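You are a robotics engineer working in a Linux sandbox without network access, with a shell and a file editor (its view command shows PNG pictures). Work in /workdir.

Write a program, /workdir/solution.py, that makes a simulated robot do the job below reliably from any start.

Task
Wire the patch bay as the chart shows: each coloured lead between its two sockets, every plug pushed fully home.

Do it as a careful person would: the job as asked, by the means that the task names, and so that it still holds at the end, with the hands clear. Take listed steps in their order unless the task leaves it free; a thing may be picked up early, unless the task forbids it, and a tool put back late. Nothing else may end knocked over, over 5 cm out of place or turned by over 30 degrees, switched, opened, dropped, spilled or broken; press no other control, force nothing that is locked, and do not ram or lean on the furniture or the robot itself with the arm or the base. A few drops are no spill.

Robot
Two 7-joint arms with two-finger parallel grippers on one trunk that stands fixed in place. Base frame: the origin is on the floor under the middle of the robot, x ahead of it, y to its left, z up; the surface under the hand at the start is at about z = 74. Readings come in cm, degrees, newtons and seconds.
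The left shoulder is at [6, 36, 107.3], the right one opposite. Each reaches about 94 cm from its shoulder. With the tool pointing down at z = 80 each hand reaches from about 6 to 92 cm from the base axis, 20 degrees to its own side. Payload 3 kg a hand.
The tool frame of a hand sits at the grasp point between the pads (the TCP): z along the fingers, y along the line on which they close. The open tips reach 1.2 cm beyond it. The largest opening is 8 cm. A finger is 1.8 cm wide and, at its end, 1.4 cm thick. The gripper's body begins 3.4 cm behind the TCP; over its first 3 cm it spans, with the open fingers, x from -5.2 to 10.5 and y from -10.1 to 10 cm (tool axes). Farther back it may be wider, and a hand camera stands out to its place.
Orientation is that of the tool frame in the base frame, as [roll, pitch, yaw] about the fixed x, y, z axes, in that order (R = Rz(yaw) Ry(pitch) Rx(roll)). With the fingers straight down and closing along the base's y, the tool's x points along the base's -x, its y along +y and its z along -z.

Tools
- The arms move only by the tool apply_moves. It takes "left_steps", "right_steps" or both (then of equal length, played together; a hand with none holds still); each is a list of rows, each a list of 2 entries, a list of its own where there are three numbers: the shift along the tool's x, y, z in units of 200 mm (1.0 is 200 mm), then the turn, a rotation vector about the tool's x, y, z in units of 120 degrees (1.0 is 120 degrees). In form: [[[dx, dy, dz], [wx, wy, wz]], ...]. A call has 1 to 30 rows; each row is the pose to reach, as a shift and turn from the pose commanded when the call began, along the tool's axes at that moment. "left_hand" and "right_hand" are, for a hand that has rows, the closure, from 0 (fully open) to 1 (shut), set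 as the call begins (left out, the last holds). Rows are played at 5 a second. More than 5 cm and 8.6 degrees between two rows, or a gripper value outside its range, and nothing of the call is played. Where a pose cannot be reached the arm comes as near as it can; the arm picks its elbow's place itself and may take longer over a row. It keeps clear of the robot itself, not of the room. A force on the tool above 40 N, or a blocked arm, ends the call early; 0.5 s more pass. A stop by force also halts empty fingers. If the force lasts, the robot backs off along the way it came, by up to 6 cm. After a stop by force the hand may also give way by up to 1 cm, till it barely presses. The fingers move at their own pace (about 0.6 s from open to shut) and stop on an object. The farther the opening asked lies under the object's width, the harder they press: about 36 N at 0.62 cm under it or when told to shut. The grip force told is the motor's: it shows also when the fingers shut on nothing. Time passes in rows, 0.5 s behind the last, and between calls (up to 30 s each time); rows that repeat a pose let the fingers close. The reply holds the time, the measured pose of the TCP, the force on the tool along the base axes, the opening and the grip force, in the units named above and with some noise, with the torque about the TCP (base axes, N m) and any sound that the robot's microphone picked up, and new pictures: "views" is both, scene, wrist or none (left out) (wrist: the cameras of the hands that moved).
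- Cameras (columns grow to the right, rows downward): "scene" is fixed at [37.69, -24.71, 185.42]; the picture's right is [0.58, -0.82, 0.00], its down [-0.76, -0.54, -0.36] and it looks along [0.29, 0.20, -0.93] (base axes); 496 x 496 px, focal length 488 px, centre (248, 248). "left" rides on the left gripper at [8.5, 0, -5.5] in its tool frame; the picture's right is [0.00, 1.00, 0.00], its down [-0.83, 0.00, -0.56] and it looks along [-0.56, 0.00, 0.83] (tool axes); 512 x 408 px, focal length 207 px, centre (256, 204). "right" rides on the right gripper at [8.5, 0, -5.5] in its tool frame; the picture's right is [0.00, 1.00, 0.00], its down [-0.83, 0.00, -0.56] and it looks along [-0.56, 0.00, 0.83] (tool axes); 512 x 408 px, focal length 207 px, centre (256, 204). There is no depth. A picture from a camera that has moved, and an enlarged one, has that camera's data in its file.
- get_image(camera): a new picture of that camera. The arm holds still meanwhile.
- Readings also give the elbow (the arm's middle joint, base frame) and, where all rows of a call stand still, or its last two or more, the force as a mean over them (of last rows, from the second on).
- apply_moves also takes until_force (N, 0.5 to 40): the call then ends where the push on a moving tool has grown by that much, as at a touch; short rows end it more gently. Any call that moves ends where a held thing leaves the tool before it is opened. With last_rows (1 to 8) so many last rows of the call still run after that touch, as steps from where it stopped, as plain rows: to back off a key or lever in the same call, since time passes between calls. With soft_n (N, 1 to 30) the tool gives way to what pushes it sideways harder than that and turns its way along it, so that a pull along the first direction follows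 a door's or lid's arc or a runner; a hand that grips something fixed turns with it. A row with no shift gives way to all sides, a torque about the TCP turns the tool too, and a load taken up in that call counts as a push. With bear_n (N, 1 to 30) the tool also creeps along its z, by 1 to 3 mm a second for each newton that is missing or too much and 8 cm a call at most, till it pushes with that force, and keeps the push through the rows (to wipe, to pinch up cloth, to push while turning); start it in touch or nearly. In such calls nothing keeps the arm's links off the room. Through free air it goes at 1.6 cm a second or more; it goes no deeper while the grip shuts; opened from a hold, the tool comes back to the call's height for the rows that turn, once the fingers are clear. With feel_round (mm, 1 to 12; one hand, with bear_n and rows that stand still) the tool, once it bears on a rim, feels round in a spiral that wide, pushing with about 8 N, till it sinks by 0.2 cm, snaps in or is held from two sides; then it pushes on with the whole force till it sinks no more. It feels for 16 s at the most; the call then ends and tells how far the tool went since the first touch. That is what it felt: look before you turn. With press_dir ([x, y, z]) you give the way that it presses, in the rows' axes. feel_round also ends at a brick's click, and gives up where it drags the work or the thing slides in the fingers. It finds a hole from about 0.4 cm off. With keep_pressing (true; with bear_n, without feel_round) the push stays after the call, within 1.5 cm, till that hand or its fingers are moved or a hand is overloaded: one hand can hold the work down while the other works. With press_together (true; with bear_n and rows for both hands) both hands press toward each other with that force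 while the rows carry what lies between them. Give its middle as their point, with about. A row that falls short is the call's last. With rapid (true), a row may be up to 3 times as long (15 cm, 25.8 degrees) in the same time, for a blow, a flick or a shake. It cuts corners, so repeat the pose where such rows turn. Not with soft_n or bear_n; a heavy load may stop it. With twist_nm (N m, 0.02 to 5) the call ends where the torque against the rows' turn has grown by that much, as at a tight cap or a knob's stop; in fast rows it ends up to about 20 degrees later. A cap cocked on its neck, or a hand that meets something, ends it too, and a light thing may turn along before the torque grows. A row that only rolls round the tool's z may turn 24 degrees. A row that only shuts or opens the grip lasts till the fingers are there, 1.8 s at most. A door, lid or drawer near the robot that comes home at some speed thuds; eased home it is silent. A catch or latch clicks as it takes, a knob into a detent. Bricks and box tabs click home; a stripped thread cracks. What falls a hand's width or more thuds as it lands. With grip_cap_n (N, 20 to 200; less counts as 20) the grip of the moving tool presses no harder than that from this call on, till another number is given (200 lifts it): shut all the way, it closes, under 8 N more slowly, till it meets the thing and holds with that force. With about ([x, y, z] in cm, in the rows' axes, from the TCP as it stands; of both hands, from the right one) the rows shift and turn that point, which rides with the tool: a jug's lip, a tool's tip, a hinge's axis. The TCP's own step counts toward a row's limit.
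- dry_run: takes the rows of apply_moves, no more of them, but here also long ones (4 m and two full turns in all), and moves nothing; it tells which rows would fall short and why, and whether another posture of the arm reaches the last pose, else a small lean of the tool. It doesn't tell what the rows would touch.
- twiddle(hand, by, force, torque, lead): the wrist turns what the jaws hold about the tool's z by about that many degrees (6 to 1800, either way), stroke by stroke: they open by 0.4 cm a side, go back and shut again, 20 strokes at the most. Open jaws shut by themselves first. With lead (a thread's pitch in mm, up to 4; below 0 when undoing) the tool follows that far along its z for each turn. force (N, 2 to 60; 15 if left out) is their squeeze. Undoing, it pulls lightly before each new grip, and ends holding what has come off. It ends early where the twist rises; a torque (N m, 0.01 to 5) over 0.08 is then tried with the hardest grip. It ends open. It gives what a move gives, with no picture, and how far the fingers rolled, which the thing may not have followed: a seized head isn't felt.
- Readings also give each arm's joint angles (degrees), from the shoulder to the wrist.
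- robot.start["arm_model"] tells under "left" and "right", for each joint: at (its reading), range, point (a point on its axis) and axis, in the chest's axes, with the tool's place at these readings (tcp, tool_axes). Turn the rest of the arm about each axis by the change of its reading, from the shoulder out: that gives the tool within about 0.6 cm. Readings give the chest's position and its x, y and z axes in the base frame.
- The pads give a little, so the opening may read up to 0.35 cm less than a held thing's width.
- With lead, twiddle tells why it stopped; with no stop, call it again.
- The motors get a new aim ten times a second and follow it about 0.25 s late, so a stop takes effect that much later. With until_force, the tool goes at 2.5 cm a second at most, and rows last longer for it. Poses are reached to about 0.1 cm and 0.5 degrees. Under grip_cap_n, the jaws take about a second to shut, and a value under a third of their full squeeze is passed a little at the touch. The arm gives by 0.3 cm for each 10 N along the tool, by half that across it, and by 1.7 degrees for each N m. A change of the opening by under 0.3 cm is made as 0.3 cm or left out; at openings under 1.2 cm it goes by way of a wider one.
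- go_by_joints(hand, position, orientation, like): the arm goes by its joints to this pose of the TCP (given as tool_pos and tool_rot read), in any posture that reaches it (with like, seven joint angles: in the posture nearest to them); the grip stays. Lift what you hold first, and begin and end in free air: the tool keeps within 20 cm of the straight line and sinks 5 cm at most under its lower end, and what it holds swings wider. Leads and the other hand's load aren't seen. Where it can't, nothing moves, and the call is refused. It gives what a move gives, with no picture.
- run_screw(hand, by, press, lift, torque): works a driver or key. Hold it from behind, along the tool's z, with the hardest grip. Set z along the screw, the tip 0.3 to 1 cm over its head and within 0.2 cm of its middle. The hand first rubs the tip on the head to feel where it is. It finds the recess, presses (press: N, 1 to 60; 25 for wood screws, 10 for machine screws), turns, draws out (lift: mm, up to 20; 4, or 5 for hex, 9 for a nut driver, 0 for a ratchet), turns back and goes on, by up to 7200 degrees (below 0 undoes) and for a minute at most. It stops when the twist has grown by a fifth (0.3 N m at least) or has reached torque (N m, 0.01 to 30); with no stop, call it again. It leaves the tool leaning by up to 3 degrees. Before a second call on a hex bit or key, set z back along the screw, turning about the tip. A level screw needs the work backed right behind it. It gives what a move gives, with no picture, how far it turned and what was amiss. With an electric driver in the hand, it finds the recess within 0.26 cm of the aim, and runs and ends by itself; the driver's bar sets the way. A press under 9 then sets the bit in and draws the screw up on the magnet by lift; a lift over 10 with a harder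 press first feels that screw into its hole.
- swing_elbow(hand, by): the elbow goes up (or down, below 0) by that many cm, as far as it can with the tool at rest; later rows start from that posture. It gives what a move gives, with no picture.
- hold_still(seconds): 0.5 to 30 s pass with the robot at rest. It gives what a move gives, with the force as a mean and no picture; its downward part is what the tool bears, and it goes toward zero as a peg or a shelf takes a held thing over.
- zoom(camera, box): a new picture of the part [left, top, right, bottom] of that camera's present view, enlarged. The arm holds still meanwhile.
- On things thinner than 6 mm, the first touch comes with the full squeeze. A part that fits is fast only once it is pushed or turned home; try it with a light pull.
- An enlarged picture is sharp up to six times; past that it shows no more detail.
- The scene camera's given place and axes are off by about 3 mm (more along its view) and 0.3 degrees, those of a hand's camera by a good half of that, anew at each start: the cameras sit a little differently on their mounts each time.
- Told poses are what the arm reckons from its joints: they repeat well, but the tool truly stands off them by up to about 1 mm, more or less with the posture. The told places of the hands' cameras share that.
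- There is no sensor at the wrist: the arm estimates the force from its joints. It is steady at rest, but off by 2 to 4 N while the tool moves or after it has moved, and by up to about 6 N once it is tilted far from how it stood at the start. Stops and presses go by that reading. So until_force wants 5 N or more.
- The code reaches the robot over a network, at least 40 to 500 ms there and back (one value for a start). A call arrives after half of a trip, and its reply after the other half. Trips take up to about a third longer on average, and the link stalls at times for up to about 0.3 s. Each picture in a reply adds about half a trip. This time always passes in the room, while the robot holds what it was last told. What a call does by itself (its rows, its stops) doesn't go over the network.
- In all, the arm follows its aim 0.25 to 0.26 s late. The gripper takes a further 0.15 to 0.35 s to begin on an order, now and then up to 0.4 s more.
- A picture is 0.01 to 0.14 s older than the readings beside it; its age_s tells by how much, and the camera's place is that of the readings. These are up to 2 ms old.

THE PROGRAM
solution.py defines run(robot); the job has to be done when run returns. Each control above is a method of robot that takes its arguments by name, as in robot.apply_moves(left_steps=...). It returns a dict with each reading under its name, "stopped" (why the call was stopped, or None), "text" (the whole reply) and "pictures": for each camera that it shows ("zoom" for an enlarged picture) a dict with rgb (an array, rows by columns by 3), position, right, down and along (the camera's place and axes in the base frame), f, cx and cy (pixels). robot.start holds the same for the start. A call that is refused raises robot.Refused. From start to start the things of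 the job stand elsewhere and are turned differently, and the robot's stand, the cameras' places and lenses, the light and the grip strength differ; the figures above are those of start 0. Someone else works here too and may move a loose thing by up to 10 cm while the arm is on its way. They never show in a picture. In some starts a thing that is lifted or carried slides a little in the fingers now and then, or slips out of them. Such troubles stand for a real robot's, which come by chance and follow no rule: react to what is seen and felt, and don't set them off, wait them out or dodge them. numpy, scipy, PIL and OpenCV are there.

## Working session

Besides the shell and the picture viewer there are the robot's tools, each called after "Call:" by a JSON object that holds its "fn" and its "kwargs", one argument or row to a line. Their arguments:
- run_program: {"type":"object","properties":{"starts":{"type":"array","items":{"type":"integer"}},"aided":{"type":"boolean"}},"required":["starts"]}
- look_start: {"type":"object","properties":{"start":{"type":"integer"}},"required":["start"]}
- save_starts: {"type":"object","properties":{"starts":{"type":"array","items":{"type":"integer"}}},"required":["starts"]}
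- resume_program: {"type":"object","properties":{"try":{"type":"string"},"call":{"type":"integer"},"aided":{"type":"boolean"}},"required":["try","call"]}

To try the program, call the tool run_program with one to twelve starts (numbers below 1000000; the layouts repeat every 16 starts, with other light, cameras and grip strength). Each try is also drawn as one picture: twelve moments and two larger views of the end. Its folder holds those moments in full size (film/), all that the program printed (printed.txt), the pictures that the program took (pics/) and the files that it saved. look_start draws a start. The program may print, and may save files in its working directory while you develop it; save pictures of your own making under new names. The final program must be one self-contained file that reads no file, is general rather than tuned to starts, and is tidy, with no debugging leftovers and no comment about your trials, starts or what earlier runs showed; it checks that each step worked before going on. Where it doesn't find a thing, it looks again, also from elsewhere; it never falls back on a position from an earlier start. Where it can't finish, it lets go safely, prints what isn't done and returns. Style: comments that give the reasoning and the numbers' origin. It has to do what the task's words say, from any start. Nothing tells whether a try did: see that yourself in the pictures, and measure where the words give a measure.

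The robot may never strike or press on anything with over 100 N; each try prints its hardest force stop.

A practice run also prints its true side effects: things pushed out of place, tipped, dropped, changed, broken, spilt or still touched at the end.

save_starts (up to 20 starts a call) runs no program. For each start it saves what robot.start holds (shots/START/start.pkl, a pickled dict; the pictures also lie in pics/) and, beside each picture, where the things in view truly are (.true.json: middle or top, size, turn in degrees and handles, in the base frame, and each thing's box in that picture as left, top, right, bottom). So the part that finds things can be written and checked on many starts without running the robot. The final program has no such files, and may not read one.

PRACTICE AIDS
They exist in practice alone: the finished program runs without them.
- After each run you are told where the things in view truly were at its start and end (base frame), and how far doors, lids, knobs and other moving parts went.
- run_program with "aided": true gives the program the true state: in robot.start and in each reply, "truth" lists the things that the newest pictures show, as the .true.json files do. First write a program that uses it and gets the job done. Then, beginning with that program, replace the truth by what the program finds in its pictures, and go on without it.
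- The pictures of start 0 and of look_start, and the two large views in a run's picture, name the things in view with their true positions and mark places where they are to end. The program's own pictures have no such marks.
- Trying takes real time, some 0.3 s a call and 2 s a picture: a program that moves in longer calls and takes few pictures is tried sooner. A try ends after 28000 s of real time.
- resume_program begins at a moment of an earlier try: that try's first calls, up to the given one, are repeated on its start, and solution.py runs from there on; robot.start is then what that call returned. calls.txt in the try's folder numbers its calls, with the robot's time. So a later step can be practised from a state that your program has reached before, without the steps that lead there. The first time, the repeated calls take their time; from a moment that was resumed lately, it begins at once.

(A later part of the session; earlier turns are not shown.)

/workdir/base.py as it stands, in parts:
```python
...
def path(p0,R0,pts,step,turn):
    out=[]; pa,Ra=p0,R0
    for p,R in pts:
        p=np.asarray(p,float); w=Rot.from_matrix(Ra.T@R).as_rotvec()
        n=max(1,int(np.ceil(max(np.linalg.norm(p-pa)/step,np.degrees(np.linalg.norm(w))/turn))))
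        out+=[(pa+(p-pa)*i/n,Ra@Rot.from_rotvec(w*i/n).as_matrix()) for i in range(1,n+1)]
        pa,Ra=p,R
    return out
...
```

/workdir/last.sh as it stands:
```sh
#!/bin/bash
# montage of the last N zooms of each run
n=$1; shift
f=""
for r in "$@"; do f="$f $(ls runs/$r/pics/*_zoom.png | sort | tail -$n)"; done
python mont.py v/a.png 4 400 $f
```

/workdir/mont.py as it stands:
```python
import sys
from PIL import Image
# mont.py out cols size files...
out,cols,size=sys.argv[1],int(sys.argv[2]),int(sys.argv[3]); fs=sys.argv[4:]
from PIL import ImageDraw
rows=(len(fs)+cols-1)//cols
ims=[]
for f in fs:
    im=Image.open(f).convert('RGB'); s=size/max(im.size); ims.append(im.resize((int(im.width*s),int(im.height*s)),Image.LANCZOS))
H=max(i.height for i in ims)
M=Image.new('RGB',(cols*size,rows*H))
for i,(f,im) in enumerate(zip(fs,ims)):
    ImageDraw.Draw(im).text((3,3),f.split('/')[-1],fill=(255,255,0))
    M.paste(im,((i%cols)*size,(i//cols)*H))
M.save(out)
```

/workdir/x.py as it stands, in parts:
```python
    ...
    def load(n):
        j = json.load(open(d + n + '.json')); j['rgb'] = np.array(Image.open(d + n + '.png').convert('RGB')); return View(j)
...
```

Call:
{"fn": "run_program", "kwargs": {
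  "starts": [468,472]
}}

```text
start 468: the program ran to its end; ended at 950 s after 456 calls; force stops 0; side effects: none; picture: runs/056_start468/film.png
truly, at the start (base frame, cm): red patch lead middle [54.7, 24.6, 74.5]; red plug middle [43.2, 23.1, 74.7], turned 109.0 degrees; red plug middle [44.8, 19.1, 74.7], turned -60.0 degrees; blue patch lead middle [76.1, -48.2, 74.3]; blue plug middle [66.2, -42.5, 74.7], turned 49.0 degrees; blue plug middle [64.5, -46.3, 74.7], turned 62.0 degrees; yellow patch lead middle [58.4, -16.8, 74.3]; yellow plug middle [48.2, -11.1, 74.7], turned -106.0 degrees; yellow plug middle [46.9, -15.0, 74.7], turned 69.0 degrees; green patch lead middle [77.7, 37.2, 74.3]; green plug middle [66.0, 37.8, 74.7], turned 75.0 degrees; green plug middle [66.6, 33.6, 74.7], turned -71.0 degrees; orange patch lead middle [63.8, -21.8, 74.4]; orange plug middle [52.5, -23.4, 74.7], turned -156.0 degrees; orange plug middle [53.1, -26.8, 74.7], turned -73.0 degrees; purple patch lead middle [66.8, 23.9, 74.3]
truly, at the end (base frame, cm): red patch lead middle [67.5, 10.9, 81.1]; red plug middle [62.6, 4.8, 79.5], turned 5.0 degrees; red plug middle [70.4, 9.4, 79.5], turned 124.0 degrees; blue patch lead middle [64.2, 7.1, 89.7]; blue plug middle [70.6, 5.3, 79.5], turned -133.0 degrees; blue plug middle [62.4, 8.9, 79.5], turned 0.0 degrees; yellow patch lead middle [67.2, 0.4, 81.6]; yellow plug middle [70.8, 1.2, 79.5], turned -40.0 degrees; yellow plug middle [63.3, -7.4, 79.5], turned -25.0 degrees; green patch lead middle [62.4, -4.2, 85.8]; green plug middle [71.0, -2.9, 79.5], turned -51.0 degrees; green plug middle [62.8, 0.8, 79.5], turned 2.0 degrees; orange patch lead middle [69.1, -9.7, 81.6]; orange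 plug middle [71.3, -7.0, 79.5], turned 55.0 degrees; orange plug middle [63.7, -15.6, 79.5], turned -39.0 degrees; purple patch lead middle [63.8, -10.6, 83.7]

start 472: the program ran to its end; ended at 1249 s after 585 calls; force stops 0; side effects: none; picture: runs/056_start472/film.png
truly, at the start (base frame, cm): red patch lead middle [82.5, 33.3, 74.3]; red plug middle [71.0, 34.3, 74.7], turned -55.0 degrees; red plug middle [71.3, 30.1, 74.7], turned -77.0 degrees; blue patch lead middle [82.9, -31.8, 74.3]; blue plug middle [71.6, -34.4, 74.7], turned 34.0 degrees; blue plug middle [73.2, -38.3, 74.7], turned 104.0 degrees; yellow patch lead middle [76.0, -16.5, 74.3]; yellow plug middle [64.4, -17.8, 74.7], turned 105.0 degrees; yellow plug middle [65.6, -21.8, 74.7], turned 104.0 degrees; green patch lead middle [61.2, 40.2, 74.3]; green plug middle [49.7, 38.4, 74.7], turned 87.0 degrees; green plug middle [51.1, 34.5, 74.7], turned -59.0 degrees; orange patch lead middle [65.0, -27.2, 74.3]; orange plug middle [53.7, -24.4, 74.7], turned 54.0 degrees; orange plug middle [53.4, -28.5, 74.7], turned 75.0 degrees; purple patch lead middle [60.5, 19.5, 74.3]
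truly, at the end (base frame, cm): red patch lead middle [67.5, 15.1, 82.2]; red plug middle [75.2, 14.9, 79.5], turned -55.0 degrees; red plug middle [67.6, 10.1, 79.5], turned 5.0 degrees; blue patch lead middle [67.7, 8.2, 84.7]; blue plug middle [67.2, 14.2, 79.5], turned 3.0 degrees; blue plug middle [75.5, 10.8, 79.5], turned 57.0 degrees; yellow patch lead middle [75.0, 3.4, 82.2]; yellow plug middle [68.6, -2.1, 79.6], turned 87.0 degrees; yellow plug middle [75.9, 6.7, 79.5], turned -29.0 degrees; green patch lead middle [71.0, -0.7, 83.2]; green plug middle [67.9, 6.0, 79.5], turned 13.0 degrees; green plug middle [76.2, 2.7, 79.5], turned 54.0 degrees; orange patch lead middle [71.1, -2.2, 82.5]; orange plug middle [69.3, -10.3, 79.5], turned 5.0 degrees; orange plug middle [76.6, -1.4, 79.5], turned 130.0 degrees; purple patch lead middle [69.6, -2.8, 83.0]
Not done: the yellow plug in front socket 5 seems not to be fully home.
```

```bash
cd /workdir; for r in runs/056_*; do echo "== $r"; cat $r/printed.txt; done; md5sum solution.py runs/05[456]_*/solution.py | awk '{print $1}' | sort | uniq -c; ./last.sh 4 055_start444 055_start449 055_start454 056_start468 056_start472; python - <<'EOF'
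import glob, json, os
for r in sorted(glob.glob('runs/05[456]_*')):
    seq = ''
    for f in sorted(glob.glob(r + '/pics/*.json')):
        j = json.load(open(f)); n = os.path.basename(f)
        if int(n[:3]) < 18: continue
        seq += 'I' if 'zoom' not in n else 'h' if abs(j['along'][2]) < 0.28 else 'p' if j['f'] > 700 else '.'
    print(r[5:], seq.count('h'), seq)
EOF
```

```text
== runs/056_start468
== runs/056_start472
Not done: the yellow plug in front socket 5 seems not to be fully home.
     11 669d00aa2392eb40ca99ddf5bce6564d
054_start400 24 ...p..phhI..phhI..phhI..phhI..phhI..phhI..phhI..phhI..phhI..phhI..phhI..phhI.....
054_start410 24 ..p..phhI..phhI..p...hhI..phhI..phhI..phhI..phhI...hhI..phhI..phhI....p.phhI...phhI.......p.I.......p.I.......p.
054_start419 24 .phhI..phhI..p..phhI..phhI..phhI..phhI..phhI..phhI..phhI..phhI..phhI..phhI.....
054_start427 24 ...pII..phhI..phhI..phhI..phhI..phhI..phhI..p.p..phhI..phhI..p..phhI...hhI..phhI..p.phhI.....
054_start439 24 ...pIIII..phhI..phhI..phhI..phhI..phhI..phhI..phhI..phhI..phhI..phhI..phhI..phhI.......p..pI.......p..p
055_start444 24 .pIIIII..phhI..phhI..p..phhI..phhI..phhI..phhI..phhI..phhI...hhI..phhI..phhI..phhI.......
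055_start449 27 ...pIIIIIII..phhI....p.phhI.I..phhI..phhI...hhI.h..hhI..phhI..phhI..phhI..phhI..phhI..phhI..phhI.......p.
055_start454 24 .pI..phhI..phhI..pIIIIIIIII..phhI..phhI..phhI..phhI..phhI..phhI..phhI..phhI..phhI...hhI.......
056_start468 24 .pIIIII..phhI..p.phhI..p.p.pI..phhI..phhI..phhI..phhI..phhI..phhI..phhI..phhI..phhI..phhI.....
056_start472 27 .pI..phhI..phhI..pIIII..phhI..p...p.pI.hI..phhI..phhI..phhI..phhI..phhI..phhI..phhI..phhI..phhI..phhI.......p.I.......p.I.....
```

View /workdir/v/a.png

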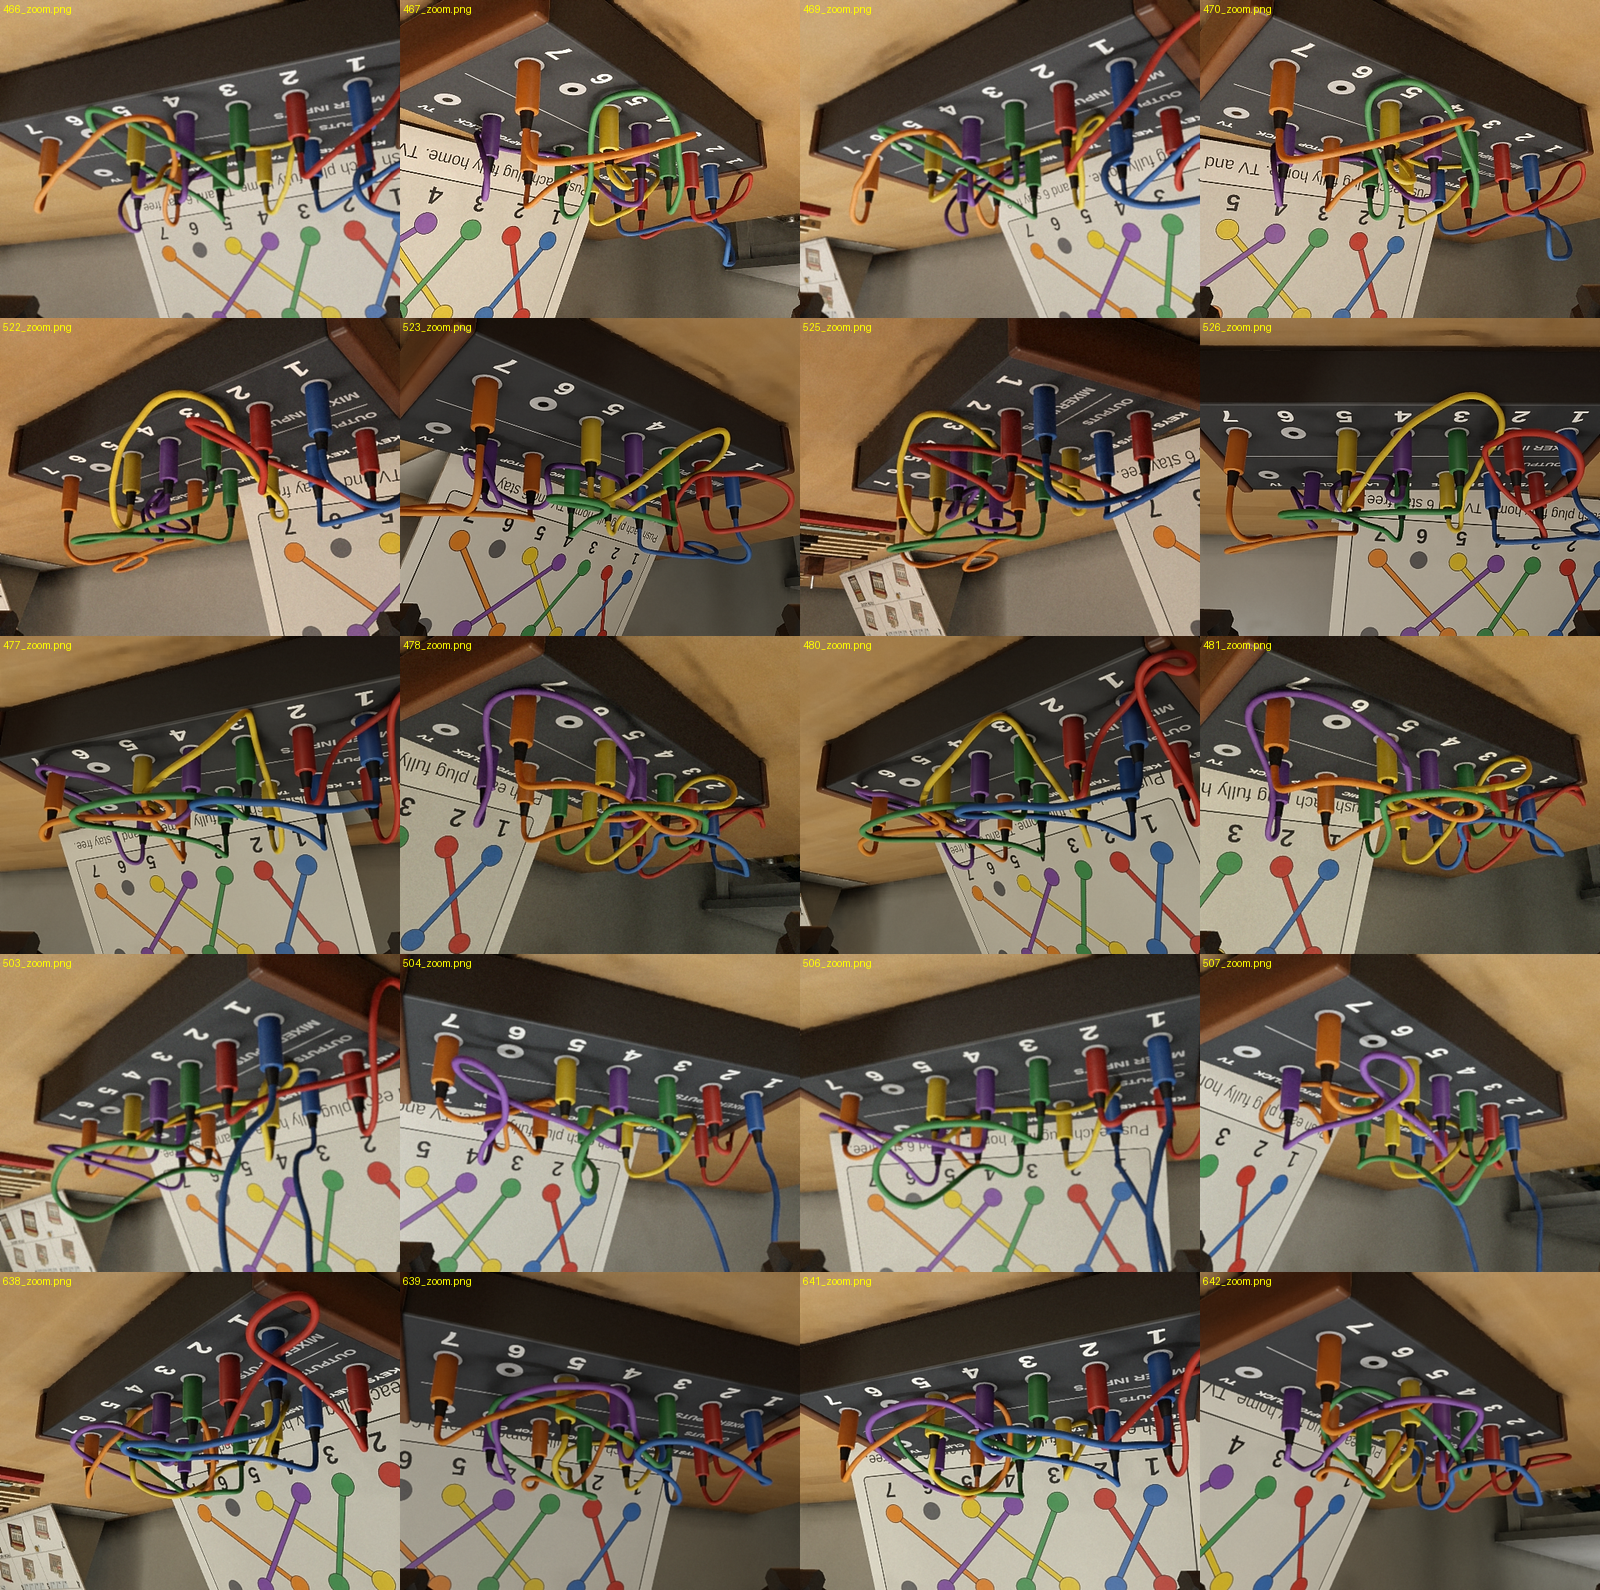

